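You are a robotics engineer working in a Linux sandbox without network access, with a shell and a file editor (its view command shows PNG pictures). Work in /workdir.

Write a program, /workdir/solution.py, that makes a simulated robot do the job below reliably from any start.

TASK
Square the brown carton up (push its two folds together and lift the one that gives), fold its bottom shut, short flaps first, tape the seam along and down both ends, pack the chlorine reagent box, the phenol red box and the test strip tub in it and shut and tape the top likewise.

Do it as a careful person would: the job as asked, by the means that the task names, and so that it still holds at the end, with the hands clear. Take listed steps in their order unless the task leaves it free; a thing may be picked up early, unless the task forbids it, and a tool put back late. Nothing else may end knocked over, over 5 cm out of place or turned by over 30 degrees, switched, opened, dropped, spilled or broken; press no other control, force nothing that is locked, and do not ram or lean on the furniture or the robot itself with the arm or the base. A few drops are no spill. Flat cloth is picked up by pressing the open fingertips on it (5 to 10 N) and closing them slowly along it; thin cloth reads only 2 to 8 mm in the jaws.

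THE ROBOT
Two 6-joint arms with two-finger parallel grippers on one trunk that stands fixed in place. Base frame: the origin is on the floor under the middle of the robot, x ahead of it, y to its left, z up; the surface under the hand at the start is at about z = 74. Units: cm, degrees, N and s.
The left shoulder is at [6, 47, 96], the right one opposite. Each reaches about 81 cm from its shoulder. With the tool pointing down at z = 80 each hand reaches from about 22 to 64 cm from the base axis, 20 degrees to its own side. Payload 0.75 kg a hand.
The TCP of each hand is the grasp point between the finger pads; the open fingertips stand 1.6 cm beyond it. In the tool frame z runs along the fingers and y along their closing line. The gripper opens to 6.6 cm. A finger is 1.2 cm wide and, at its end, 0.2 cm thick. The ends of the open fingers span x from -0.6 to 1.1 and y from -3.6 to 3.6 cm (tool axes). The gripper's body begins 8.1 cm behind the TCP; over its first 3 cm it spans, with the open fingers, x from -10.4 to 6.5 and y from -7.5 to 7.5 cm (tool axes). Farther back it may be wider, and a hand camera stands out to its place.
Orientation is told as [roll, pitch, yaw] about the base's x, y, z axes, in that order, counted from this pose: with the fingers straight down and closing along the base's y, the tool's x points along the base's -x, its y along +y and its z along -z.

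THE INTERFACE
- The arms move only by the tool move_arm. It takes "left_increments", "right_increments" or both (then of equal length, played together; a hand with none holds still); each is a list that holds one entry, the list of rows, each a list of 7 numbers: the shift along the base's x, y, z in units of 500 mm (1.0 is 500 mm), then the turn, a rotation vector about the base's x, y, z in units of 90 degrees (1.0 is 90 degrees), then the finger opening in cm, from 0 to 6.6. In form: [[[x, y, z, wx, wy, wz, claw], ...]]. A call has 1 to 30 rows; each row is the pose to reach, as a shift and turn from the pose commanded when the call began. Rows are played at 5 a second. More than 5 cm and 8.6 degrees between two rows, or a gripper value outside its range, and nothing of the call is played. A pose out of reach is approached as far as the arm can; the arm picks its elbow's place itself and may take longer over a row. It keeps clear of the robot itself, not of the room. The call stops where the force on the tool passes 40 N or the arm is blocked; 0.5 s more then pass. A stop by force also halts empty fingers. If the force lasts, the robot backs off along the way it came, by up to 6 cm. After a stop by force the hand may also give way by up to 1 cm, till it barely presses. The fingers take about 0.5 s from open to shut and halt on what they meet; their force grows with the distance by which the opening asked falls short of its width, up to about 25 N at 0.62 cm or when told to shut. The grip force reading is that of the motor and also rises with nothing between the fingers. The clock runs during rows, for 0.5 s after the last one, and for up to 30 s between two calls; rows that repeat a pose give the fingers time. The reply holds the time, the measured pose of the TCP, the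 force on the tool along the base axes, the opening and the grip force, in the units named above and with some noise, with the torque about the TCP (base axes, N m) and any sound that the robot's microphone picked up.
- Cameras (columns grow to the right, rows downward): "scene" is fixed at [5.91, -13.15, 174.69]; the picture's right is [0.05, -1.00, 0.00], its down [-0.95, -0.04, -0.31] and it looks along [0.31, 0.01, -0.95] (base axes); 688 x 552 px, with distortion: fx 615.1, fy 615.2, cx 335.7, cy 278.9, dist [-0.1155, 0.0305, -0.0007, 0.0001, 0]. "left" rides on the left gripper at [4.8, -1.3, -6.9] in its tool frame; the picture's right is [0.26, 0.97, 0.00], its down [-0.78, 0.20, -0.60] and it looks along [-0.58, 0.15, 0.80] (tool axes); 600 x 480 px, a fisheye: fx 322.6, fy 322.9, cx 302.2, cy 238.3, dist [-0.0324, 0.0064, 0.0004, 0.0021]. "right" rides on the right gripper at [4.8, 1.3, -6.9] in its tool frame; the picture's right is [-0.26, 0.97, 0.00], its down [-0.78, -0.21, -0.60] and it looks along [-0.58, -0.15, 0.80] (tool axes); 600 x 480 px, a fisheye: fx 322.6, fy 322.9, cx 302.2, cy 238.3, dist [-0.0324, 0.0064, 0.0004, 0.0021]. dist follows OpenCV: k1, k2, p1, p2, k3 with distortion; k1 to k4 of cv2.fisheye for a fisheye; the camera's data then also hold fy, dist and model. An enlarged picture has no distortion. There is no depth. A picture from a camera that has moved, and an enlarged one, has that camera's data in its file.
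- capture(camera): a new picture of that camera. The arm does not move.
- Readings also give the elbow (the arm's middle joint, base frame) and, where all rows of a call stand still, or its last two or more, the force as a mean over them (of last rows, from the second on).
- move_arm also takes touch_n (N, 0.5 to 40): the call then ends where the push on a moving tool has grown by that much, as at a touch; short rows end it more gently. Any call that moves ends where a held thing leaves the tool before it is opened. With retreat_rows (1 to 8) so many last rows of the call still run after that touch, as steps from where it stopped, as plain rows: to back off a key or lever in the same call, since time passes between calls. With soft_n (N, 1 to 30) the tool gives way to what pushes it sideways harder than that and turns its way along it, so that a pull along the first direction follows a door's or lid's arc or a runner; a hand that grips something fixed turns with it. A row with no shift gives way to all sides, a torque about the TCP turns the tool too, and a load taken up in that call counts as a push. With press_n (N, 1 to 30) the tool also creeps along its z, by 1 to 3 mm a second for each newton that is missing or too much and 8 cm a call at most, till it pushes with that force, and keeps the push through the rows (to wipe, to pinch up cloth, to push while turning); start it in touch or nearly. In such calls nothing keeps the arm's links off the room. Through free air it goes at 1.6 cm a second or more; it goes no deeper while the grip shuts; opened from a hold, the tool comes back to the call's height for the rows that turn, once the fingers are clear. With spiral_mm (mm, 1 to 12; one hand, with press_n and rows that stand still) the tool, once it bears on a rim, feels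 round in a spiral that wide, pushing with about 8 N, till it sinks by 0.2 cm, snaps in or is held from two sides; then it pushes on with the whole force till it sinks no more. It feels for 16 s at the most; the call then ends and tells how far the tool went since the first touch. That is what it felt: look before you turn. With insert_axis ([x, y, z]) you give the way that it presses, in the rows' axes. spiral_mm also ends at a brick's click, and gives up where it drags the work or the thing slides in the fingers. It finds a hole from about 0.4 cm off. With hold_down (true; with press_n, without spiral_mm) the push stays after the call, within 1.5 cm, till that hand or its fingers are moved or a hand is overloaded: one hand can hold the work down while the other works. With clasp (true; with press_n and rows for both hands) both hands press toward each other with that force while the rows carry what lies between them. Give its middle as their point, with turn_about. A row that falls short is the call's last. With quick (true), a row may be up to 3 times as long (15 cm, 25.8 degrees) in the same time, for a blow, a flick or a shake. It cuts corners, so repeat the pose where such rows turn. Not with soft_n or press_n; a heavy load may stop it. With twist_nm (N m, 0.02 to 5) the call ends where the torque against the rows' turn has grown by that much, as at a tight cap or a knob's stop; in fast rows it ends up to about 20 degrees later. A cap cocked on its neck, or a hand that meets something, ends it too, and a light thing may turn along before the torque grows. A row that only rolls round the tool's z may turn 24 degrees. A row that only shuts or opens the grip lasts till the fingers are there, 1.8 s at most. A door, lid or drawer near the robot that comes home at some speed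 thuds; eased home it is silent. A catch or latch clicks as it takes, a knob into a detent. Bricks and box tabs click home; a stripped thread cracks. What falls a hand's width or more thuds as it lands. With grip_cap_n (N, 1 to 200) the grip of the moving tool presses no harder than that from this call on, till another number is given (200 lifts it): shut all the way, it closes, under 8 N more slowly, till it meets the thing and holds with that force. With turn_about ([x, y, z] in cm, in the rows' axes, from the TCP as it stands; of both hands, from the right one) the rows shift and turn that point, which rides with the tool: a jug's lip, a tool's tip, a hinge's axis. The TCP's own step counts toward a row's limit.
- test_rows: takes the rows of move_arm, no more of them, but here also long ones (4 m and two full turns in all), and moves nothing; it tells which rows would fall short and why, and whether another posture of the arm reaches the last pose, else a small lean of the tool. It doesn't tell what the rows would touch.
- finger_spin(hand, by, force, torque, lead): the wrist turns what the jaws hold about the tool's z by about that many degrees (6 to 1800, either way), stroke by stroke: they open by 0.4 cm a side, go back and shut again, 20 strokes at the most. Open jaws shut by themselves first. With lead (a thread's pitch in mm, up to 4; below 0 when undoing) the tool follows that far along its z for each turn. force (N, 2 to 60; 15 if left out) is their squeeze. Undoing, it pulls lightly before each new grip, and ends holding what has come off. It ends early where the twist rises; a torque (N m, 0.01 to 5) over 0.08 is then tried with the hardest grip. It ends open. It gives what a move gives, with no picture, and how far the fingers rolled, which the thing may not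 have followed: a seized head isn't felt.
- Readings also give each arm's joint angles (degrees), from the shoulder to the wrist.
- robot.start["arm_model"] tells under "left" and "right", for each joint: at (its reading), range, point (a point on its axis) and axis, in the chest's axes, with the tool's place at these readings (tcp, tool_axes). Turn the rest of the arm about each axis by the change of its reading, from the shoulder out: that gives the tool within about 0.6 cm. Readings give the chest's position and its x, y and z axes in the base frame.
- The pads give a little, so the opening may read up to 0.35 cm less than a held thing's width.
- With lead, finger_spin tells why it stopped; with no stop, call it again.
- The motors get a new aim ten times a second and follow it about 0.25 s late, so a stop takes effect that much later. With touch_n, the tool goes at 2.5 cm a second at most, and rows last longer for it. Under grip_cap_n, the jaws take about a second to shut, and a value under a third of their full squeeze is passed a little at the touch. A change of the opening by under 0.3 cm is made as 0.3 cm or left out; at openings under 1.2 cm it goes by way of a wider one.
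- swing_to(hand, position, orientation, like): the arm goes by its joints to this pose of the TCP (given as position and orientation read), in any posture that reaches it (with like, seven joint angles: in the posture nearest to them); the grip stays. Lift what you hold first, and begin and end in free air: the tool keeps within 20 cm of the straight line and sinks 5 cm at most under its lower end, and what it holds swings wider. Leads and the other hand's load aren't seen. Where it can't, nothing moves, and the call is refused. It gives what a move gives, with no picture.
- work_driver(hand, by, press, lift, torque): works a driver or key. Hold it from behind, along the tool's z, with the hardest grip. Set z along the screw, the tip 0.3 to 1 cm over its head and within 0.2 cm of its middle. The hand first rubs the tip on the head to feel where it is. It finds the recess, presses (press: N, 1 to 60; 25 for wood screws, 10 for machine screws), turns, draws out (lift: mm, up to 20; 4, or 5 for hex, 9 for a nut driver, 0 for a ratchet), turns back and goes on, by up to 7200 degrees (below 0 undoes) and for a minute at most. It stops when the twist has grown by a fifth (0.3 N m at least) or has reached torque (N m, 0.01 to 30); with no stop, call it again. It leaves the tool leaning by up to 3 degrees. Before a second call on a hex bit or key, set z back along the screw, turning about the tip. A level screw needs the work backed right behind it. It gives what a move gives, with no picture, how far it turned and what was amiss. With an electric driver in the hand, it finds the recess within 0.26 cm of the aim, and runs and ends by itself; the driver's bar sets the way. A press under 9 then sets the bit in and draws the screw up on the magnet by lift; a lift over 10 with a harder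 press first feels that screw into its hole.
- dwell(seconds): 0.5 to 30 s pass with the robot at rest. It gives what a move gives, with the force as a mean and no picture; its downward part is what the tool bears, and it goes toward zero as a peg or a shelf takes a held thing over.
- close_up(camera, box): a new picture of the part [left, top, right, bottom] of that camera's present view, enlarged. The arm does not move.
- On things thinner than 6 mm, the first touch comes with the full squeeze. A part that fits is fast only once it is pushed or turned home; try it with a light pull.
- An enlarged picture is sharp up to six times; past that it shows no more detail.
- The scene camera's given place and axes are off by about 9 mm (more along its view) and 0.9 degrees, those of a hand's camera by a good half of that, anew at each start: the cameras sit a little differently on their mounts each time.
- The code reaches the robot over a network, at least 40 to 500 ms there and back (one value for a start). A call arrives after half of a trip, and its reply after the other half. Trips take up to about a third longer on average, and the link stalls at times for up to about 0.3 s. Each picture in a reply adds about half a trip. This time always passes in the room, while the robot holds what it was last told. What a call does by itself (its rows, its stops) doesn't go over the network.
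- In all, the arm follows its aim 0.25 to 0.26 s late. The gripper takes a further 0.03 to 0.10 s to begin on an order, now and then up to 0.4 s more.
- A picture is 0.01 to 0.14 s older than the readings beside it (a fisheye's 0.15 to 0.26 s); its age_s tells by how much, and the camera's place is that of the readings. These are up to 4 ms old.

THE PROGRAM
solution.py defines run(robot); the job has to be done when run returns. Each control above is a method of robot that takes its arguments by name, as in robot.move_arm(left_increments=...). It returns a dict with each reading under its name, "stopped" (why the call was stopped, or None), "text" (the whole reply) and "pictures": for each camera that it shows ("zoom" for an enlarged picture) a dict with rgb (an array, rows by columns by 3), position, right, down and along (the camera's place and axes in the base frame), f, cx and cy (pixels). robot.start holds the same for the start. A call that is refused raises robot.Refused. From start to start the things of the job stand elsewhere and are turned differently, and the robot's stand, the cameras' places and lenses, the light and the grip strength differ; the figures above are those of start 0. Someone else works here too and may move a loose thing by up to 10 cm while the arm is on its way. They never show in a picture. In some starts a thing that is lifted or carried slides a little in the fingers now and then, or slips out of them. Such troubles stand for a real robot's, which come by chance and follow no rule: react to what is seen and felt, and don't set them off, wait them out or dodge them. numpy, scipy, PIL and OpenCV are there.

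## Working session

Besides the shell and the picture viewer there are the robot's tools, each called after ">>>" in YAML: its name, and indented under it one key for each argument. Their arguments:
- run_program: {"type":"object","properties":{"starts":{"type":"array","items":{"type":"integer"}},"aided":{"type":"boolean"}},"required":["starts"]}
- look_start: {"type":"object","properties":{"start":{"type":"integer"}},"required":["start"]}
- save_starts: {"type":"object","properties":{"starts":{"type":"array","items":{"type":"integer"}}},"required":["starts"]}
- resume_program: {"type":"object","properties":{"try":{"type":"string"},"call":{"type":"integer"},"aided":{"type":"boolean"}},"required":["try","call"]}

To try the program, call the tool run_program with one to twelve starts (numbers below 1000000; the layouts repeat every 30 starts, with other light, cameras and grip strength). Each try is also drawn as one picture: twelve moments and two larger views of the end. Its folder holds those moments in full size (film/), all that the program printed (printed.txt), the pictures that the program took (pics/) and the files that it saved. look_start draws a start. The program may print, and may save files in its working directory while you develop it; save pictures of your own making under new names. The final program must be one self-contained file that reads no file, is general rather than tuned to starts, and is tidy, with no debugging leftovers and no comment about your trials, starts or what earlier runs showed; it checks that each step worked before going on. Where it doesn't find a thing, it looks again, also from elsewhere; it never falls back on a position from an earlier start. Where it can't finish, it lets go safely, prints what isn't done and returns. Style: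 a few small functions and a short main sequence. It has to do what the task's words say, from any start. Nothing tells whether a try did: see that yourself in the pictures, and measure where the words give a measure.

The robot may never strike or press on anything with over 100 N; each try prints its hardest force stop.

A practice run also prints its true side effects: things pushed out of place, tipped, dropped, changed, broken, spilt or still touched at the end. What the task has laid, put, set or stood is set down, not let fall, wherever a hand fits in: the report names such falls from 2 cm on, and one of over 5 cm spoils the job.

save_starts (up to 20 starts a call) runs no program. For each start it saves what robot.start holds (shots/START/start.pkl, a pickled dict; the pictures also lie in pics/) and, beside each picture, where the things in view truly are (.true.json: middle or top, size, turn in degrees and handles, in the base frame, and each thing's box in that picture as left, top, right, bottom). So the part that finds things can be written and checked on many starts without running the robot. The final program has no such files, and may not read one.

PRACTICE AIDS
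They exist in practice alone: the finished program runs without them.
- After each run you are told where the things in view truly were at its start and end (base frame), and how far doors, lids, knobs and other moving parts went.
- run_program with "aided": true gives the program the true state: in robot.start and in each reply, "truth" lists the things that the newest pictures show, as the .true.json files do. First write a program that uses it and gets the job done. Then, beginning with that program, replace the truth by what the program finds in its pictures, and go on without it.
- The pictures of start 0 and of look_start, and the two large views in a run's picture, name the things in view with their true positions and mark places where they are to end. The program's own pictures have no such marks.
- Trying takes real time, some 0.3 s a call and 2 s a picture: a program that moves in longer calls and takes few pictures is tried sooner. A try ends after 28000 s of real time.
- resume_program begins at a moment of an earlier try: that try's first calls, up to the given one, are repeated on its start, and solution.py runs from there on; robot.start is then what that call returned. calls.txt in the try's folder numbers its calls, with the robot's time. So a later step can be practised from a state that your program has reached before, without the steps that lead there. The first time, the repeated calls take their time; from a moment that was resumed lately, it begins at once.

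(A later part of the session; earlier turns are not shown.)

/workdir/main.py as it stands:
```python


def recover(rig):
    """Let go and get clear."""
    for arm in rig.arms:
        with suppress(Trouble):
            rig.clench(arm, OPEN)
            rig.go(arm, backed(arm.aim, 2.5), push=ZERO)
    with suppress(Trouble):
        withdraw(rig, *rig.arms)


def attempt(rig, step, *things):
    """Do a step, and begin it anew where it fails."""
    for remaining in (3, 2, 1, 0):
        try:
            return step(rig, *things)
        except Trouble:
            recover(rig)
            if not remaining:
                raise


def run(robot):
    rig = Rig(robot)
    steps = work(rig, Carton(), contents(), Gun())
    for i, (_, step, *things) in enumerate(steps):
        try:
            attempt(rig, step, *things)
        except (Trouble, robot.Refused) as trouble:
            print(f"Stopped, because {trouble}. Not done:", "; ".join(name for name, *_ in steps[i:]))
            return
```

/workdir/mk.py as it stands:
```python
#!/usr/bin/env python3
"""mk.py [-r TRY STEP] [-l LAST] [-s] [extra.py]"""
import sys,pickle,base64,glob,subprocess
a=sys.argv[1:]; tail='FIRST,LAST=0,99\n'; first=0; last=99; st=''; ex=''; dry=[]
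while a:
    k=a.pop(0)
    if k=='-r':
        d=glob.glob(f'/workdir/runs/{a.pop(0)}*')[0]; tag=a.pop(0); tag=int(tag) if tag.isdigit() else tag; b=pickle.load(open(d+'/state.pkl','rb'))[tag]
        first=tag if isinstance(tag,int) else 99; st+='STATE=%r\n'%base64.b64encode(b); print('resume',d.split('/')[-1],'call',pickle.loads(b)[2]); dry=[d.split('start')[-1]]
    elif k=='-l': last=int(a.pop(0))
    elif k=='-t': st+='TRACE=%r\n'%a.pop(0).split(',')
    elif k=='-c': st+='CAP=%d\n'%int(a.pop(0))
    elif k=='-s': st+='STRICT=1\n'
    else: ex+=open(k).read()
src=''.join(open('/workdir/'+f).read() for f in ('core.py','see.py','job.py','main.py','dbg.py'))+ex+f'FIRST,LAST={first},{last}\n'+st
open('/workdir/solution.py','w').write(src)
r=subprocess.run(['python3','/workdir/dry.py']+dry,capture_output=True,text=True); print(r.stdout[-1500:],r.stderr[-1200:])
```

```bash
cd /workdir; for s in 20 28 1; do echo "## $s"; awk '/== 2 /{p=1} p' runs/110_start$s/log.txt | grep -v '|' | grep -v RANGE | cut -c1-150 | head -19; done
```

```text
## 20
[116] == 2 slide the carton into place t=243
[120] find carton lr [36.9 -9.6 -21 1.5] err [0.2 -0.3 -0] s0.98 moved 0.1 W=2
[139] find carton lr [44.6 -1 -0.6 1.7] err [0.2 -0.4 0.4] s0.98 moved 11.5 W=2
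[139] == 3 square the carton up t=280
[143] find carton lr [44.6 -1.1 -0.6 1.6] err [0.2 -0.5 0.4] s0.98 moved 0.1 W=2
[147] find carton lr [44.6 -1 -0.6 1.7] err [0.2 -0.4 0.4] s0.98 moved 0.0 W=2
[180] find carton lr [45.4 -0.1 -1.3 5.9] err [0.2 -0.4 -0.3] s0.96 moved 1.3 W=6 lb=1 rb=1 loosl=-0.35 loosr=0.10 loosl=-0.03
[200] find carton lr [45.3 1.3 -0.5 30.4] err [0.3 -0.3 0.5] s0.90 moved 1.4 W=31 lb=1 rb=1 stopl=-0.17
[221] find carton lr [45.4 1.7 -0.5 87.7] err [0.5 -0.3 -0.5] s0.90 moved 0.4 W=88 lb=1 rb=1 stopl=-0.18
[221] == 4 stand the carton bottom up t=435
[225] find carton lr [45.4 1.7 -0.5 87.6] err [0.5 -0.3 -0.5] s0.90 moved 0.0 W=88 lb=1 rb=1
[238] == 5 fold the short bottom flaps t=468
[242] find carton lr [38.4 0.1 4.8 82.6 0.9 1.2 -2.2 3.5] err [0.1 -0.4 -0.3] s0.82 moved 0.6 W=83 bt=1 lb=1 rb=1
[257] find carton lr [38.6 -0.1 -0.2 81.5 1 1.1 -0.2 1.2] err [0.3 -0.4 -0.5] s0.92 moved 0.4 W=82 bt=1 lb=1 rb=1
[269] find carton lr [38.3 -0.1 7.4 82 1.4 0.9 -1.4 0.2] err [0 -0.4 -0.3] s0.77 moved 0.3 W=83 bt=1 lb=1 rb=1
[282] find carton lr [38.2 -0.3 14.6 82.1 -0.2 1 -0.6 -0.2] err [0.1 -0.4 -0.5] s0.84 moved 0.2 W=83 bt=1 lb=1 rb=1
[295] find carton lr [38.1 -0.5 22 82.7 -0.2 1.4 -0 -0.6] err [0.2 -0.5 0.5] s0.93 moved 0.2 W=83 bt=1 lb=1 rb=1
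[308] find carton lr [38 -0.6 30.3 82.5 0.2 1.6 0.3 -0.5] err [0.3 -0.4 0.6] s0.92 moved 0.2 W=83 bt=1 lb=1 rb=1
[308] TROUBLE the carton does not stay square ['fold_short_flaps', 'true_up']
## 28
[124] == 2 slide the carton into place t=224
[128] find carton lr [34.5 -11 32.9 2.1] err [0.1 -0.2 -1.1] s0.94 moved 0.1 W=2
[147] find carton lr [44.8 -2.9 2.5 1.2] err [0.1 -0.2 -0.5] s0.98 moved 13.1 W=2
[147] == 3 square the carton up t=256
[151] find carton lr [44.8 -2.9 2.4 1.1] err [0.1 -0.2 -0.6] s0.98 moved 0.0 W=2
[155] find carton lr [44.9 -2.9 2.3 1.1] err [0.2 -0.2 -0.7] s0.97 moved 0.1 W=2
[186] find carton lr [45.6 -2.1 0.8 7.5] err [0.1 -0.2 -1.2] s0.93 moved 1.1 W=8 lb=1 rb=1 loosl=-0.24 loosr=0.30 loosl=-0.01
[206] find carton lr [45.4 -0.6 1 32.4] err [-0.1 -0.2 -0] s0.89 moved 1.6 W=32 rb=1 stopl=-0.24
[221] STOP stopped in row 7 (right hand): the held thing left the tool; the commanded pose is now the measured one
[229] find carton lr [45.7 1.2 0.9 80.5] err [0.1 -0.2 -1.1] s0.83 moved 1.8 W=80 rb=1 stopl=-0.22
[244] STOP stopped in row 9 (right hand): the held thing left the tool; the commanded pose is now the measured one
[252] find carton lr [45.8 2.8 0.2 90.2] err [0.2 -0.2 -0.8] s0.86 moved 1.7 W=92 rb=1 stopl=-0.23
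[252] == 4 stand the carton bottom up t=424
[256] find carton lr [45.8 2.8 0.1 90.1] err [0.2 -0.2 -0.9] s0.82 moved 0.0 W=92 rb=1
[271] == 5 fold the short bottom flaps t=454
[275] find carton lr [38.5 0.4 5.3 79.7 -3 -0.9 -0.4 -0.6] err [-0.2 -0.2 -0.3] s0.78 moved 0.7 W=81 rb=1
[288] find carton lr [38.7 0.1 -0.2 80.2 -2.7 -1.4 -3 5.4] err [-0.1 -0.2 -0.9] s0.89 moved 0.3 W=81 rb=1
[301] find carton lr [38.9 0.4 6.4 79.8 -1.5 -1.5 -4.9 -0.1] err [-0.3 -0.2 -0.6] s0.73 moved 0.3 W=81 rb=1
[314] find carton lr [39.2 0.9 12.1 79.7 -3 -2.3 -4.4 0.2] err [-0.3 -0.1 -0.9] s0.78 moved 0.6 W=82 rb=1
## 1
[127] == 2 slide the carton into place t=242
[131] find carton lr [38.9 -16.8 -0.3 1] err [-0.2 -0.1 -0.3] s0.98 moved 0.1 W=2
[145] find carton lr [39.4 -7.2 -0.7 1.2] err [-0.1 -0 0.3] s0.98 moved 9.6 W=2
[163] find carton lr [44.7 -1.4 -1.7 1.3] err [-0 -0.1 -0.7] s0.98 moved 7.9 W=2
[163] == 3 square the carton up t=295
[167] find carton lr [44.7 -1.4 -1.7 1.2] err [-0 -0.1 -0.7] s0.98 moved 0.0 W=2
[171] find carton lr [44.7 -1.4 -1.7 1.2] err [-0 -0.1 -0.7] s0.98 moved 0.0 W=2
[205] find carton lr [45.3 -0.5 -2.8 6.2] err [-0 -0 0.2] s0.97 moved 1.0 W=7 rb=1 loosl=-0.05 loosr=0.43 loosl=0.23
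[225] find carton lr [45.2 0.7 -2 31] err [0 -0.1 0] s0.89 moved 1.3 W=32 rb=1 stopl=-0.08
[238] STOP stopped in row 8 (right hand): the held thing left the tool; the commanded pose is now the measured one
[246] find carton lr [45.7 2.3 -1.1 83.7] err [0 -0.2 -0.1] s0.91 moved 1.7 W=83 rb=1 stopl=-0.09
[261] STOP stopped in row 5 (right hand): the held thing left the tool; the commanded pose is now the measured one
[269] find carton lr [46 3.8 -2.2 91.1] err [0.1 0.2 -0.2] s0.84 moved 1.5 W=92 lt=1 rb=1 stopl=-0.10
[269] == 4 stand the carton bottom up t=477
[273] find carton lr [46 3.8 -2.2 91.4] err [0.1 0.2 -0.2] s0.87 moved 0.0 W=92 lt=1 rb=1
[277] stayed True 0.5 [-0.2 -0.1 0.1 0.3]
[288] == 5 fold the short bottom flaps t=510
[292] find carton lr [38.4 0.3 5.7 76.6 -1.7 4.8 -1.3 0.6] err [-0.3 -0 -1.3] s0.91 moved 0.6 W=77 bt=1 lt=1 rb=1
[307] find carton lr [38.7 0 0.4 76.1 -1.2 4.7 0.5 -0.3] err [-0.1 -0.1 -0.1] s0.83 moved 0.3 W=78 bt=1 lt=1 rb=1
```

```bash
cd /workdir; awk '/== 4 /{p=1} p' runs/110_start0/log.txt | grep -v '|' | grep -v "find tape\|find chlori\|find test" | cut -c1-160 | head -36
```

```text
[354] == 4 stand the carton bottom up t=587
[358] find carton lr [45.9 2.6 -4.5 91.4] err [0.9 -0.6 -0.5] s0.96 moved 0.0 W=92 bb=-1 lb=1 rb=1
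[372] == 5 fold the short bottom flaps t=617
[376] find carton lr [38.5 -0.2 3.1 86 2.7 -1.2 -0.7 2.1] err [0.7 -0.6 -0.8] s0.89 moved 0.5 W=87 bb=-1 bt=1 lb=1 rb=1
[390] find carton lr [39.4 0.2 2.4 87 88 88 -1.1 -1.2] err [0.9 -0.3 -0.9] s0.78 moved 1.0 W=87 bb=-1 bt=1 fb=-1 ft=2 lb=96 rb=97
[390] == 6 fold the long bottom flaps t=669
[394] find carton lr [39.4 -0 2.4 87.8 88 88 -0.6 -2] err [0.8 -0.6 -1] s0.78 moved 0.2 W=87 bb=-1 bt=1 fb=-1 ft=2 lb=96 rb=97
[407] find carton lr [36.5 -7.3 79.1 88.3 88 88 0.8 -2.2] err [0.5 -0.5 -1.1] s0.80 moved 0.3 W=87 bb=-1 fb=-1 ft=2 lb=88 rb=88
[421] find carton lr [36.4 -6.8 77.1 92.4 88 88 46.6 42.5] err [0.4 -0.4 -1] s0.85 moved 0.5 W=87 bb=45 bt=-2 fb=44 ft=2 lb=88 rb=88
[421] == 7 tape the bottom t=742
[425] find carton lr [36.5 -6.9 77 92.2 88 88 46.5 42.8] err [0.5 -0.5 -1.2] s0.84 moved 0.0 W=87 bb=45 bt=-2 fb=44 ft=2 lb=88 rb=88
[511] find carton lr [36.2 -6.6 77.2 91 88 88 92.6 92.3] err [0.5 -0.7 -0.3] s0.83 moved 0.4 W=91 bb=89 bt=2 fb=89 lb=90 rb=90
[511] == 8 turn the carton over t=934
[515] find carton lr [36.2 -6.5 77.2 91.1 88 88 94.6 94.7] err [0.5 -0.6 -0.4] s0.85 moved 0.0 W=91 bb=89 bt=2 fb=89 lb=90 rb=90
[531] == 9 pack the chlorine reagent box t=969
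[535] find carton lr [36.3 -2.3 -91.8 90.1 -0.7 2.7 -1.9 2.7] err [0.5 -0.6 -1.6] s0.88 moved 0.8 W=91 bb=89 bt=1 fb=89 lb=90 rb=90
[537] filled 0.0
[537] NOT FOUND chlorine reagent box 0.0 [26.1 16.5 0]
[545] find phenol l [54.2 17.6 354.5] err [0.7 -0.6 -0.5] s0.84 moved 1.7
[551] find phenol lll [54.2 17.6 354.2] err [0.7 -0.6 -0.8] s0.93 moved 0.0
[551] NOT FOUND test strip tub 0.0 [26.2 26.4 -31]
[573] find carton lr [36.3 -2.2 -91.9 90.4 -0.3 2.8 -2.3 3.9] err [0.5 -0.6 -1.6] s0.90 moved 0.1 W=91 bb=89 bt=1 fb=89 lb=90 rb=90
[575] filled 15.5 ch[-3.1 -0.9 2.5]y-2t9
[575] == 10 pack the phenol red box t=1058
[579] find carton lr [36.3 -2.2 -92 90.3 -0.2 2.5 -2.2 3.5] err [0.5 -0.6 -1.8] s0.86 moved 0.0 W=91 bb=89 bt=1 fb=89 lb=90 rb=90
[581] filled 16.0 ch[-3.1 -0.9 2.5]y-2t9
[583] find phenol l [54.2 17.5 354.4] err [0.7 -0.7 -0.6] s0.89 moved 0.1
[589] find phenol lll [54.3 17.6 354.4] err [0.8 -0.6 -0.6] s0.96 moved 0.1
[589] NOT FOUND test strip tub 0.0 [26.2 26.4 -31]
[595] find phenol l [54.4 17.6 354.8] err [0.9 -0.6 -0.2] s0.93 moved 0.1
[612] find carton lr [36.3 -2.2 -92 90.3 -1.1 2.6 -1 3.7] err [0.5 -0.6 -1.8] s0.91 moved 0.0 W=91 bb=89 bt=1 fb=89 lb=90 rb=90
[614] filled 2.25 ch[-7.2 -0.8 2.6]y-3t1 ph[3.1 -1.5 2.3]y-2t9
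[616] NOT FOUND phenol red box 0.44 [38.8 -3.2 -92]
[618] find phenol l [71.7 -38.4 487.5] err [32.9 -35.2 -140.5] s0.58 moved 58.6
[618] NOT FOUND phenol red box 0.0 [38.8 -3.2 -92]
[620] find phenol l [60 -67.1 665.7] err [21.2 -63.9 37.7] s0.54 moved 30.9
```

```bash
cd /workdir; wc -l core.py see.py job.py main.py dbg.py mk.py; cat core.py
```

```text
  326 core.py
  329 see.py
  721 job.py
   32 main.py
  142 dbg.py
   17 mk.py
 1567 total
"""Square a carton up, shut and tape its bottom, pack three things, shut and tape its top.

Lengths are in cm, angles in degrees and forces in N. A pose is (position, axes) in the base frame.
"""
import re
from collections import namedtuple
from contextlib import contextmanager, suppress
from itertools import chain, islice, product

import cv2
import numpy as np
from scipy.spatial.transform import Rotation

X, Y, Z = np.eye(3)
ZERO = np.zeros(3)
DOWN = np.diag([-1.0, 1.0, -1.0])
TABLE = 74.0
OPEN = 6.6


class Trouble(Exception):
    """A step did not work."""


# ---------------------------------------------------------------- geometry

def vec(*parts):
    return np.array(parts, float)


def norm(v):
    return np.linalg.norm(v, axis=-1)


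def unit(v):
    return np.asarray(v, float) / norm(v)


def cos(angle):
    return np.cos(np.radians(angle))


def sin(angle):
    return np.sin(np.radians(angle))


def wrap(angle, period=360):
    return (angle + period / 2) % period - period / 2


def heading(v):
    return np.degrees(np.arctan2(v[1], v[0]))


def turn(vector):
    return cv2.Rodrigues(np.radians(vector))[0]


def rot(axis, angle):
    return turn(axis * angle)


def rotvec(R):
    return Rotation.from_matrix(R).as_rotvec(degrees=True)


def point(pose, local):
    return pose[0] + np.asarray(local) @ pose[1].T


def within(pose, local, axes):
    """A pose that is given in the frame of another, in the base frame."""
    return point(pose, local), pose[1] @ axes


def raised(pose, height):
    return pose[0] + Z * height, pose[1]


def backed(pose, distance):
    return point(pose, -Z * distance), pose[1]


def on_table(x, y, yaw):
    return vec(x, y, TABLE), rot(Z, yaw)


def between(a, b, share):
    """The pose that lies this share of the way from a to b."""
    return a[0] + (b[0] - a[0]) * share, turn(rotvec(b[1] @ a[1].T) * share) @ a[1]


def gap(a, b):
    """The distance and the angle between two poses."""
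    return norm(b[0] - a[0]), norm(rotvec(b[1] @ a[1].T))


# ---------------------------------------------------------------- arms

UPPER, FORE, HAND, CRANK = 30.58, 30.0, 19.97, 11.24
JOINT_RANGE = np.array([[-170, 170], [-100, 67], [26, 170], [-170, 170], [10, 122], [-170, 170]])
STIFFNESS = vec(90, 300, 235, 70, 180, 13)  # N m a radian
FLANGE = np.array([[0.0, 0, 1], [0, 1, 0], [-1, 0, 0]])


class Arm:
    """One arm: its kinematics, its readings and the lag of its soft joints. Its poses are those of its tip."""

    def __init__(self, name, reply):
        self.name = name
        self.side = 1 if name == "left" else -1
        self.shoulder = vec(6, 47 * self.side, 96)
        self.errors = np.zeros(15)  # the camera's place and axes, the joints' zeros, the shoulder's place
        self.whites = []  # the table's colour in its camera's pictures
        self.grip = OPEN
        self.tip, self.push = ZERO, ZERO  # the point of the tool that does the work, and the force it is to exert
        self.load_at, self.load = ZERO, ZERO  # the same for a weight that is carried
        self.read(reply)
        self.rebase()

    def read(self, reply):
        R = Rotation.from_euler("xyz", reply[self.name + "_orientation"], degrees=True).as_matrix() @ DOWN
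        self.q = self.inverse(vec(*reply[self.name + "_position"]), R)
        self.width = reply[self.name + "_grip_width"]

    def rebase(self):
        """Take the measured pose as the one wanted."""
        self.joints = self.turning_point = self.q
        self.lagging, self.trim, self.push = vec(0, -0.7, -0.1, 0, 0, 0), np.zeros(6), ZERO
        self.command = self.forward(self.q - self.lag(self.q))

    def forward(self, q):
        R = rot(Z, -self.side * q[0]) @ rot(Y, q[1])
        wrist = self.shoulder + R @ vec(sin(CRANK), 0, cos(CRANK)) * UPPER
        R = R @ rot(Y, q[2] - 90)
        wrist = wrist + R[:, 0] * FORE
        R = R @ rot(X, -self.side * q[3]) @ rot(Y, q[4]) @ rot(X, -self.side * q[5]) @ FLANGE
        return wrist + R[:, 2] * HAND, R

    def inverse(self, p, R):
        """The joints for a pose of the TCP, with the elbow up and the wrist bent forward."""
        d = p - R[:, 2] * HAND - self.shoulder
        reach, span = norm(d[:2]), norm(d)
        bend = np.arccos(np.clip((UPPER ** 2 + span ** 2 - FORE ** 2) / (2 * UPPER * span), -1, 1))
        upper = heading((reach, d[2])) + np.degrees(bend)
        fore = heading((reach - UPPER * cos(upper), d[2] - UPPER * sin(upper)))
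        wrist = (rot(Z, heading(d)) @ rot(Y, -fore)).T @ R @ FLANGE.T
        a, b, c = Rotation.from_matrix(wrist).as_euler("XYX", degrees=True)
        s = -self.side
        return vec(s * heading(d), 90 - CRANK - upper, CRANK + upper - fore, s * a, b, s * c)

    def pose_at(self, q, tip=ZERO):
        """Where this point of the tool truly is at these readings."""
        p, R = self.forward(q + self.errors[6:12])
        return p + self.errors[12:] + R @ tip, R

    def solve(self, pose):
        return self.inverse(point(pose, -self.tip) - self.errors[12:], pose[1]) - self.errors[6:12]

    def reaches(self, *poses):
        return all(((q > JOINT_RANGE[:, 0]) & (q < JOINT_RANGE[:, 1])).all() for q in map(self.solve, poses))

    @property
    def pose(self):
        return self.pose_at(self.q, self.tip)

    @property
    def aim(self):
        return self.pose_at(self.joints, self.tip)

    @property
    def error(self):
        return self.pose[0] - self.aim[0]

    def lag(self, q):
        """How far the joints rest from their command, through gravity and friction."""
        elbow = cos(q[1] + q[2] - 90)
        shoulder = elbow + 1.58 * sin(q[1] + CRANK)
        sag = vec(0, 0.53 * shoulder, 0.38 * elbow, 0, 0, 0)
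        friction = vec(0.12, 0.39 * shoulder + 0.09, 0.36 * elbow + 0.1, 0.14, 0.14, 0.14)
        return sag + friction * self.lagging

    def give(self, q, force, at):
        """How far the command must lead the joints for this point of the tool to exert a force."""
        if not force.any():
            return 0
        points = np.array([self.pose_at(q + step, at)[0] for step in np.eye(7, 6, -1) * 0.1])
        return np.degrees((points[1:] - points[0]) @ force / 100 / np.radians(0.1) / STIFFNESS)

    def lead(self, q):
        """Set the command that brings the joints to these readings, coming from the last ones."""
        moved = np.abs(q - self.turning_point) > 0.06
        self.lagging = np.where(moved, np.sign(self.turning_point - q), self.lagging)
        self.turning_point = np.where(moved, q, self.turning_point)
        self.trim = self.trim * np.exp(-np.abs(q - self.joints) / 15)
        self.joints = q
        strain = self.give(q, self.push, self.tip) + self.give(q, self.load, self.load_at)
        self.command = self.forward(q - self.lag(q) + self.trim + strain)

    def correct(self):
        """Make the next command take up what the joints still lack."""
        lack = self.joints - self.q
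        off = np.abs(lack) > 0.08
        same_way = np.sign(lack) == -self.lagging
        self.trim = np.clip(self.trim + np.where(off, np.where(same_way, lack, 0.4 * lack), 0), -2, 2)
        self.lagging = np.where(off, -np.sign(lack), self.lagging)

    def resync(self):
        """After a long move in free air, put what is amiss down to the reckoning of the command."""
        (p, R), (wanted, axes) = self.forward(self.q), self.forward(self.joints)
        self.command = self.command[0] + p - wanted, R @ axes.T @ self.command[1]


class Rig:
    """The robot: both arms and their cameras."""

    def __init__(self, robot):
        self.robot = robot
        self.left, self.right = self.arms = Arm("left", robot.start), Arm("right", robot.start)
        self.rips = 0  # how often tape was heard to come off the roll

    @property
    def free(self):
        return [arm for arm in self.arms if not arm.load.any()]

    def take(self, reply):
        for arm in self.arms:
            arm.read(reply)
        self.rips += sum(line.count("rip") for line in reply["text"].splitlines() if line.startswith("heard"))
        hindrance = "a pose is out of reach" if "hand out of reach" in reply["text"] else reply["stopped"]
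        if hindrance and "left the tool" not in hindrance:
            for arm in self.arms:
                arm.rebase()
            raise Trouble(hindrance)

    def send(self, arms, commands, **options):
        """Go on from the first of these commands through the others. Something sliding off a finger is no hindrance."""
        steps = commands[:1]
        for command in commands[1:]:
            legs = list(zip(steps[-1], command))
            parts = int(np.max([gap(*leg) for leg in legs] / vec(4.7, 8.2))) + 1
            steps += [[between(*leg, (k + 1) / parts) for leg in legs] for k in range(parts)]
        while steps[1:]:
            call = {}
            for arm, ((p, R), *poses) in zip(arms, zip(*steps[:31])):
                rows = [[*(to - p) / 50, *rotvec(axes @ R.T) / 90, arm.grip] for to, axes in poses]
                call[arm.name + "_increments"] = [np.array(rows).tolist()]
            reply = self.robot.move_arm(**call, **options)
            self.take(reply)
            if reply["stopped"]:
                row = re.search(r"row (\d+)", reply["stopped"])
                rest = steps[int(row[1]) if row else len(rows):]
                return self.send(arms, [[arm.forward(arm.q) for arm in arms], *rest], **options)
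            steps = steps[30:]

    def play(self, tracks, hold=0, push=None, **options):
        """Play rows of joint readings for one or both arms, while their pushes change evenly."""
        n = max(len(rows) for rows in tracks.values())
        pushes = {arm: np.linspace(arm.push, (push or {}).get(arm, arm.push), n + 1)[1:] for arm in tracks}
        commands = [[arm.command for arm in tracks]]
        for i in range(n):
            for arm, rows in tracks.items():
                arm.push = pushes[arm][i]
                arm.lead(rows[i])
            commands.append([arm.command for arm in tracks])
        self.send(list(tracks), commands + commands[-1:] * hold, **options)

    def move(self, routes, speed=3.0, push=None, **options):
        """Lead the tips together, straight from pose to pose of their routes, by so many cm a row."""
        change = max([norm(force - arm.push) for arm, force in (push or {}).items()], default=0)
        stations = list(zip(*([arm.aim, *route] for arm, route in routes.items())))
        tracks = {arm: [] for arm in routes}
        for starts, ends in zip(stations, stations[1:]):
            distance, angle = np.max([gap(a, b) for a, b in zip(starts, ends)], axis=0)
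            n = int(np.ceil(max(0.5, distance / speed, angle / min(6, 4 * speed), change / 2.5 / len(stations[1:]))))
            for arm, a, b in zip(routes, starts, ends):
                tracks[arm] += [arm.solve(between(a, b, (i + 1) / n)) for i in range(n)]
        self.play(tracks, push=push, **options)

    def go(self, arm, *route, push=None, **options):
        self.move({arm: route or [arm.aim]}, push=None if push is None else {arm: push}, **options)

    def both(self, pose, stations, **options):
        """Move both arms through the poses that pose(arm, *station) gives."""
        self.move({arm: [pose(arm, *station) for station in stations] for arm in self.arms}, **options)

    def shift(self, arm, *steps, **options):
        self.go(arm, *[(arm.aim[0] + step, arm.aim[1]) for step in np.cumsum(steps, axis=0)], **options)

    def swing(self, goals, speed=4.0, hold=1):
        """Take the arms to these poses by turning their joints evenly."""
        ways = {arm: np.linspace(arm.joints, arm.solve(goal), 11) for arm, goal in goals.items()}
        steps = [gap(arm.forward(a), arm.forward(b)) for arm, way in ways.items() for a, b in zip(way, way[1:])]
        n = int(np.ceil(10 * max(0.05, np.max(steps / vec(speed, 1.8 * speed)))))
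        self.play({arm: np.linspace(way[0], way[-1], n + 1)[1:] for arm, way in ways.items()}, hold)

    def settle(self, *arms):
        """In free air, bring the measured poses to the wanted ones."""
        for _ in range(3):
            off = [arm for arm in arms if norm(arm.error) > 0.12]
            if not off:
                return
            for arm in off:
                arm.correct()
            self.move({arm: [arm.aim] for arm in off}, hold=1)

    def bear(self, arm, force, most):
        """Advance the tip along a force till it exerts it."""
        way, start = unit(force), arm.aim[0]
        while (arm.aim[0] - start) @ way < most:
            before = arm.pose[0]
            self.shift(arm, way * (max(arm.error @ way, 0) + 0.35), push=force, hold=2)
            lack = -arm.error @ way
            if lack > (0.25 if (arm.pose[0] - before) @ way < 0.1 else 0.7):
                return self.shift(arm, -way * lack)
        raise Trouble(f"the {arm.name} hand met nothing")

    def clench(self, arm, opening, force=200):
        arm.grip = opening
        self.go(arm, hold=5, grip_cap_n=force)

    def wait(self, seconds):
        self.take(self.robot.dwell(seconds=seconds))

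    def look(self, *arms):
        return [View(self.robot.capture(camera=arm.name)["pictures"][arm.name], arm) for arm in arms]
```

```bash
cd /workdir; cat see.py
```

```text
# ---------------------------------------------------------------- pictures

CARD, MAGENTA, ORANGE, TEAL, BLUE = (37, 0.075), (-12, 0.08), (33, 0.09), (185, 0.09), (-144, 0.09)  # hue, strength
CORNERS = np.array(list(product((0, 1), repeat=3)), float)
EDGES = np.array([[i, j] for i in range(8) for j in range(i) if np.abs(CORNERS[i] - CORNERS[j]).sum() == 1])
GRID = np.stack(np.meshgrid(np.arange(14, 72, 0.5), np.arange(-85, 50, 0.5), TABLE), -1)[:, :, 0]

# shape(x) gives a thing's blocks for x = (x, y, yaw, ...); the last `blanks` of them hide its tints.
Model = namedtuple("Model", "shape tints blanks")


def sample(image, pixels):
    """The image's values at an array of pixels (rows x columns x 2)."""
    pixels = pixels.astype(np.float32)
    return cv2.remap(image, pixels[..., 0], pixels[..., 1], cv2.INTER_LINEAR, borderMode=cv2.BORDER_CONSTANT)


def edge_points(blocks):
    ends = blocks[:, EDGES]
    return ends[:, :, :1] + (ends[:, :, 1:] - ends[:, :, :1]) * np.linspace(0, 1, 13)[:, None]


def silhouette(model, pixels, size):
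    mask = np.zeros(size, np.uint8)
    for i, one in enumerate(pixels):
        hull = cv2.convexHull((np.clip(one.reshape(-1, 2), -3000, 3000) * 16).astype(np.int32))
        cv2.fillConvexPoly(mask, hull, 255 * (i < len(pixels) - model.blanks), shift=4)
    return mask


class View:
    """A picture of a hand's camera, and where that sat."""

    def __init__(self, picture, arm):
        self.lens, self.arm, self.q = picture, arm, arm.q
        p, R = arm.forward(self.q)
        self.at = R.T @ (picture["position"] - p)
        self.axes = R.T @ np.column_stack([picture["right"], picture["down"], picture["along"]])
        self.colours = self.balanced(cv2.GaussianBlur(picture["rgb"].astype(np.float32), (0, 0), 0.8))
        self.chroma = self.colours / (self.colours.sum(-1, keepdims=True) + 0.2) @ np.column_stack(
            [unit([2, -1, -1]), unit([0, 1, -1])]).astype(np.float32)
        dark = (self.colours.max(-1) < np.clip(0.5 - 3 * norm(self.chroma), 0.21, 0.33)).astype(np.uint8)
        self.hidden = cv2.dilate(cv2.erode(dark, np.ones((9, 9))), np.ones((15, 15))) > 0
        self.scores = {}

    @property
    def pose(self):
        errors = self.arm.errors
        return within(self.arm.pose_at(self.q), self.at + errors[:3], turn(errors[3:6]) @ self.axes)

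    def project(self, points):
        (p, R), lens, k = self.pose, self.lens, self.lens["dist"]
        x, y, z = np.moveaxis((points - p) @ R, -1, 0)
        r = np.hypot(x, y) + 1e-9
        t = np.minimum(np.arctan2(r, z), 1.5)
        t = t * (1 + k[0] * t ** 2 + k[1] * t ** 4 + k[2] * t ** 6 + k[3] * t ** 8)
        return np.stack([lens["f"] * x / r * t + lens["cx"], lens["fy"] * y / r * t + lens["cy"]], -1)

    def shows(self, pixels):
        return ((pixels >= 3) & (pixels < vec(*self.lens["rgb"].shape[1::-1]) - 4)).all(-1)

    def balanced(self, rgb):
        """Colours as shares of those of the bare table."""
        pixels = self.project(GRID[40:226, 14:88])
        seen = sample(rgb, pixels)[self.shows(pixels)]
        seen = seen[seen.max(1) < 250]
        if len(seen) < 20:
            seen = rgb.reshape(-1, 3)
        self.arm.whites.append(np.median(seen[seen.min(1) >= 0.6 * np.percentile(seen.min(1), 90)], axis=0))
        return rgb / np.median(self.arm.whites[:15], axis=0).astype(np.float32)

    def score(self, tints):
        """Above 0 where the picture has one of these tints, and not a number on the dark robot."""
        if tints not in self.scores:
            parts = [(self.chroma @ vec(cos(hue), sin(hue)) - strength, self.chroma @ vec(-sin(hue), cos(hue)))
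                     for hue, strength in tints]
            score = np.max([along - 2 * np.maximum(np.abs(across) - 0.03, 0) for along, across in parts], axis=0)
            score = cv2.morphologyEx(score.astype(np.float32), cv2.MORPH_CLOSE, np.ones((3, 3)))
            self.scores[tints] = np.where(self.hidden, np.nan, score).astype(np.float32)
        return self.scores[tints]

    def ignore(self, thing):
        """Treat the part of the picture that a thing takes up as hidden."""
        mask = silhouette(thing.model, self.project(edge_points(thing.model.shape(thing.x))), self.hidden.shape)
        self.hidden, self.scores = self.hidden | (cv2.dilate(mask, np.ones((13, 13))) > 0), {}

    def agreement(self, model, points):
        """The tinted area in a silhouette, less the rest of it and what is tinted around it, in square cm."""
        pixels = self.project(points)
        scale = self.lens["f"] / norm(points.mean((0, 1, 2)) - self.pose[0])
        margin = int(scale) + 1
        low = np.maximum(pixels.min((0, 1, 2)).astype(int) - margin, 0)
        high = np.maximum(pixels.max((0, 1, 2)).astype(int) + margin, 0)
        tinted = np.sign(self.score(model.tints)[low[1]:high[1], low[0]:high[0]])
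        if not tinted.size:
            return 0
        mask = silhouette(model, pixels - low, tinted.shape)
        around = cv2.dilate(mask, np.ones((2 * margin, 2 * margin))) > mask
        return (np.nansum(tinted[mask > 0]) - np.sum(tinted[around] > 0)) / scale ** 2

    def match(self, model, points, reach):
        """Of the outline's points: index, normal, way along it to the tint's border, and weight."""
        pixels = self.project(points)
        mask, along = silhouette(model, pixels, self.hidden.shape), np.gradient(pixels, axis=2)
        along[:, :, [0, -1]] = 0
        along, pixels = along.reshape(-1, 2), pixels.reshape(-1, 2)
        normals = along[:, ::-1] * (1, -1) / (norm(along)[:, None] + 1e-9)
        sides = sample(mask, pixels[:, None] + normals[:, None] * vec(-1.5, 1.5)[:, None]) / 255
        normals *= np.sign(sides[:, :1] - sides[:, 1:])
        slack = np.hypot(0.7, 30 / norm(points - self.pose[0]).reshape(-1, 1))  # pixels a step: more from near
        steps = np.arange(-reach - 2.5, reach + 3)
        lines = pixels[:, None] + (normals * slack)[:, None] * steps[:, None]
        profile = np.where(self.shows(lines), sample(self.score(model.tints), lines), np.nan)
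        seen = (np.ptp(sides, axis=1) > 0.8) & np.isfinite(profile[:, reach + 1:reach + 5]).all(1)
        profile, steps = np.clip(profile[seen], -0.12, 0.15), steps[2:-3] + 0.5
        drop = np.nan_to_num(profile[:, :-3] - profile[:, 3:])
        before, here, after = drop[:, :-2], drop[:, 1:-1], drop[:, 2:]
        border = (here > np.maximum(before, after)) & (here > 0.04) & (profile[:, :-5] > 0)
        ways = np.where(border, steps + (after - before) / np.maximum(4 * here - 2 * (before + after), 1e-6), 1e3)
        way = ways[np.arange(len(ways)), (border * here / (1 + (steps / reach) ** 2)).argmax(1)]
        return np.flatnonzero(seen), (normals / slack)[seen], way, np.minimum(norm(along / slack)[seen] / 5, 1)


def fit(views, model, guess, spread, reaches=(12, 8, 5, 3, 3)):
    """The x near the guess whose outline suits the views best, and the share of it that they bear out."""
    x = np.array(guess, float)
    for reach in reaches:
        points = edge_points(model.shape(x))
        matches = [view.match(model, points, reach) for view in views]

        def outline(x):
            points = edge_points(model.shape(x)).reshape(-1, 3)
            return np.concatenate([(view.project(points[index]) * normals).sum(1)
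                                   for view, (index, normals, *_) in zip(views, matches)])

        here = outline(x)
        slopes = np.column_stack([(outline(x + step) - here) * 100 for step in np.diag(spread) / 100])
        ways, worth = (np.concatenate([match[k] for match in matches]) for k in (2, 3))
        step = np.zeros(len(x))
        for _ in range(6):
            weighted = slopes.T * worth / (1 + ((slopes @ step - ways) / (reach / 3)) ** 2) ** 2 / reach ** 2 * 4
            step = np.linalg.solve(weighted @ slopes + np.eye(len(x)), weighted @ ways - (x - guess) / spread)
        x = x + step * spread
    return x, worth @ (np.abs(ways) < 2.5) / (worth.sum() + 5)


def climb(views, model, x, steps):
    """Go by ever finer steps to the best agreement. Gives it and its x."""
    def agreement(x):
        points = edge_points(model.shape(x))[:, :, ::4]
        return sum(view.agreement(model, points) for view in views)

    best, moves = agreement(x), np.diag(steps)
    for scale in (1, 0.5, 0.25):
        for _ in range(10):
            last = best
            for move in np.vstack([moves, -moves]) * scale:
                value = agreement(x + move)
                if value > best:
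                    x, best = x + move, value
            if best == last:
                break
    return best, x


def patches(view, tints, height, area):
    """The middles of the tinted patches at this height over the table that have about this area."""
    pixels = view.project(GRID + Z * height)
    tinted = (sample(view.score(tints), pixels) > 0) & view.shows(pixels)
    _, _, stats, middles = cv2.connectedComponentsWithStats(tinted.astype(np.uint8))
    sizes = stats[1:, cv2.CC_STAT_AREA] / 4 / area
    return [GRID[0, 0, :2] + middles[1 + i] / 2 for i in np.argsort(np.abs(np.log(sizes)))[:6] if 0.25 < sizes[i] < 5]


# ---------------------------------------------------------------- shapes

LENGTH, WIDTH, FLAP, CARD_THICKNESS = 22.35, 15.35, 7.5, 0.35  # of the carton, between the middles of its walls


def block(origin, a, b, c):
    """The corners of a block, from one of them and its three edges."""
    return origin + CORNERS @ np.array([a, b, c])


def box(low, high):
    return block(vec(*low), *np.diag(vec(*high) - low))


def drum(x, y, radius, low, high):
    """An upright cylinder, as blocks that cross."""
    bar = box((-radius, -radius * 0.2, low), (radius, radius * 0.2, high))
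    return [point((vec(x, y, 0), rot(Z, angle)), bar) for angle in np.arange(0, 180, 22.5)]


def rigid(blocks, *tints, blanks=0):
    return Model(lambda x: point(on_table(*x[:3]), blocks), tints, blanks)


def lying_shape(x):
    """The carton on its front wall, its bottom towards -x and its end walls raised by the angle x[3]."""
    rise = vec(0, -cos(x[3]), sin(x[3])) * 15.17
    left, right = vec(0, 11.13, 0.175), vec(0, -10.95 - 0.2 * sin(x[3]), 0.175)
    lift, blocks = Z * CARD_THICKNESS * cos(x[3]), []
    for start, way, hinge in ((left, right - left, 5.1), (left + lift, rise, 4.75),
                              (left + lift + rise, right - left, 5.1), (right, rise, 4.75)):
        across, inset = np.cross(unit(way), X) * CARD_THICKNESS, unit(way) * 0.4
        blocks.append(block(start - across / 2 - X * 5.05, X * 10.1, way, across))
        blocks += [block(start - across / 2 + end * hinge + inset, end * (FLAP + 0.05), way - 2 * inset, across)
                   for end in (X, -X)]
    return point(on_table(*x[:3]), blocks)


def standing(hinge):
    """The carton upright, its seam along y; x[3:] are the angles of its corners, short flaps and long flaps."""
    def shape(x):
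        blocks = [box((-7.75, -11.25, hinge - 10.1), (7.75, 11.25, hinge)), box((-7.8, -10.7, 0), (7.8, 10.7, hinge)),
                  box((-7.2, -11.3, 0.4), (7.2, 11.3, hinge))]
        for out, angle in zip((Y, -Y, X, -X), x[4:]):
            short, along = abs(out[1]), np.cross(Z, out)
            half, span = (LENGTH / 2, WIDTH / 2 - 0.4) if short else (WIDTH / 2, LENGTH / 2 - 0.4)
            way, across = Z * cos(angle) - out * sin(angle), (out * cos(angle) + Z * sin(angle)) * CARD_THICKNESS
            start = out * half + Z * (hinge - 0.4 * short) - along * span - across / 2
            blocks.append(block(start, way * FLAP, along * 2 * span, across))
        return point(on_table(*x[:3]), blocks @ np.array([(sin(x[3]), -cos(x[3]), 0), Y, Z]))
    return Model(shape, (CARD,), 0)


def packet(length, width, height, tint):
    """A box whose top is white but for a stripe."""
    return rigid([box((-length / 2, -width / 2, 0), (length / 2, width / 2, height)),
                  box((-length / 2, -width / 2, height), (length / 2, 0.08 * width, height))], tint, blanks=1)


class Thing:
    """Something on the table: x is where it was last seen, and spread how far off that may be."""

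    proof = 0.6  # the share of its outline that the pictures must bear out

    def __init__(self, name, model, middle, area, yaws, angles=()):
        self.name, self.model, self.middle, self.area, self.yaws = name, model, vec(*middle), area, yaws
        self.x, self.spread = vec(0, 0, 0, *angles), vec(1.5, 1.5, 8, *[12] * len(angles))

    @property
    def pose(self):
        return on_table(*self.x[:3])

    def at(self, local, axes):
        return within(self.pose, local, axes)

    def clears(self, place, room):
        """Whether it keeps out of the rectangle that reaches so far to either side of a place."""
        outline = self.model.shape(self.x)[..., :2].reshape(-1, 2)
        return ((outline.min(0) > place + room) | (outline.max(0) < place - room)).any()

    def stayed(self, views):
        x, support = fit(views, self.model, self.x, np.r_[self.spread[:3], np.ones(len(self.x) - 3)])
        return support > 0.35 and norm(x[:2] - self.x[:2]) < 1.4

    def guesses(self, views, steps):
        """The poses all over the table that agree best with the views, the best first."""
        places = [place for view in views for place in patches(view, self.model.tints, self.middle[2], self.area)]
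        places = [place for i, place in enumerate(places) if all(norm(place - other) > 2 for other in places[:i])]
        starts = [vec(*(place - (rot(Z, yaw) @ self.middle)[:2]), yaw, *self.x[3:])
                  for place, yaw in product(places, self.x[2] + vec(*self.yaws))]
        peaks = [climb(views, self.model, x, steps) for x in [self.x, *starts]]
        return [x for _, x in sorted(peaks, key=lambda peak: -peak[0])[:3]]

    def find(self, views, afresh=False):
        """Look for it where it was, then all over the table. Gives how far it has moved."""
        fits = [fit(views, self.model, self.x, self.spread) if views else (self.x, 0)]
        if views and (afresh or fits[0][1] < self.proof + 0.08):
            fits += [fit(views, self.model, guess, self.spread) for guess in self.guesses(views, self.spread)]
        x, support = max(fits, key=lambda result: result[1])
        if support < self.proof:
            raise Trouble(f"the {self.name} is not to be seen")
        moved, self.x = norm(x[:2] - self.x[:2]), x
        return moved


class Carton(Thing):
    """The carton. While it lies, it has no hinge height."""

    def __init__(self):
        super().__init__("carton", Model(lying_shape, (CARD,), 0), (0, -7.5, 1), 900, (-30, 0, 30), [2])
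        self.hinge, self.filled = None, 0

    def stands(self, x, y, yaw, hinge):
        """Take it to stand here, with the hinges of its upright flaps at this height over the table."""
        super().__init__("carton", standing(hinge), (0, 0, hinge), 700, (-30, 0, 30), [88, 0, 0, 0, 0])
        self.x[:3], self.hinge = (x, y, yaw), hinge

    def facing(self, local, axes):
        """A pose from the middle of its hinges' plane, with y towards its left wall."""
        return within(raised(on_table(*self.x[:2], wrap(self.x[2], 90)), self.hinge), local, axes)


class Item(Thing):
    """Something to pack. Without a length it is round."""

    proof, squeeze = 0.45, 10

    def __init__(self, name, tint, width, height, length=None):
        self.round, self.width, self.height, self.length = not length, width, height, length or width
        if self.round:
            super().__init__(name, rigid(drum(0, 0, width / 2, 0, height), tint), (0, 0, height / 2), 28, [0])
        else:
            model = packet(length, width, height, tint)
            super().__init__(name, model, (0, 0.5, height - 0.5), 0.6 * length * width, range(0, 360, 30))

    def stowed(self):
        return min(norm(self.x[:2] - slot) for slot in SLOTS) < 2 and (self.round or abs(wrap(self.x[2], 180)) < 15)


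def contents():
    return [Item("chlorine reagent box", MAGENTA, 4.8, 3.4, 9.5), Item("phenol red box", ORANGE, 4.4, 3.0, 7.5),
            Item("test strip tub", TEAL, 4.85, 4.5)]


class Gun(Thing):
    """The tape gun. It lies on its plate, its nose towards x."""

    width, squeeze = 2.2, 200
    home = None  # the pose that it has to be brought back to

    def __init__(self):
        handle, hub = box((-14.7, -2.75, 1.45), (-1.95, -0.75, 4.25)), drum(3.97, 0.9, 3.5, 5.35, 5.45)
        super().__init__("tape gun", rigid([handle, *hub], BLUE), (3.97, 0.9, 5.4), 40, (-30, 0, 30))
```

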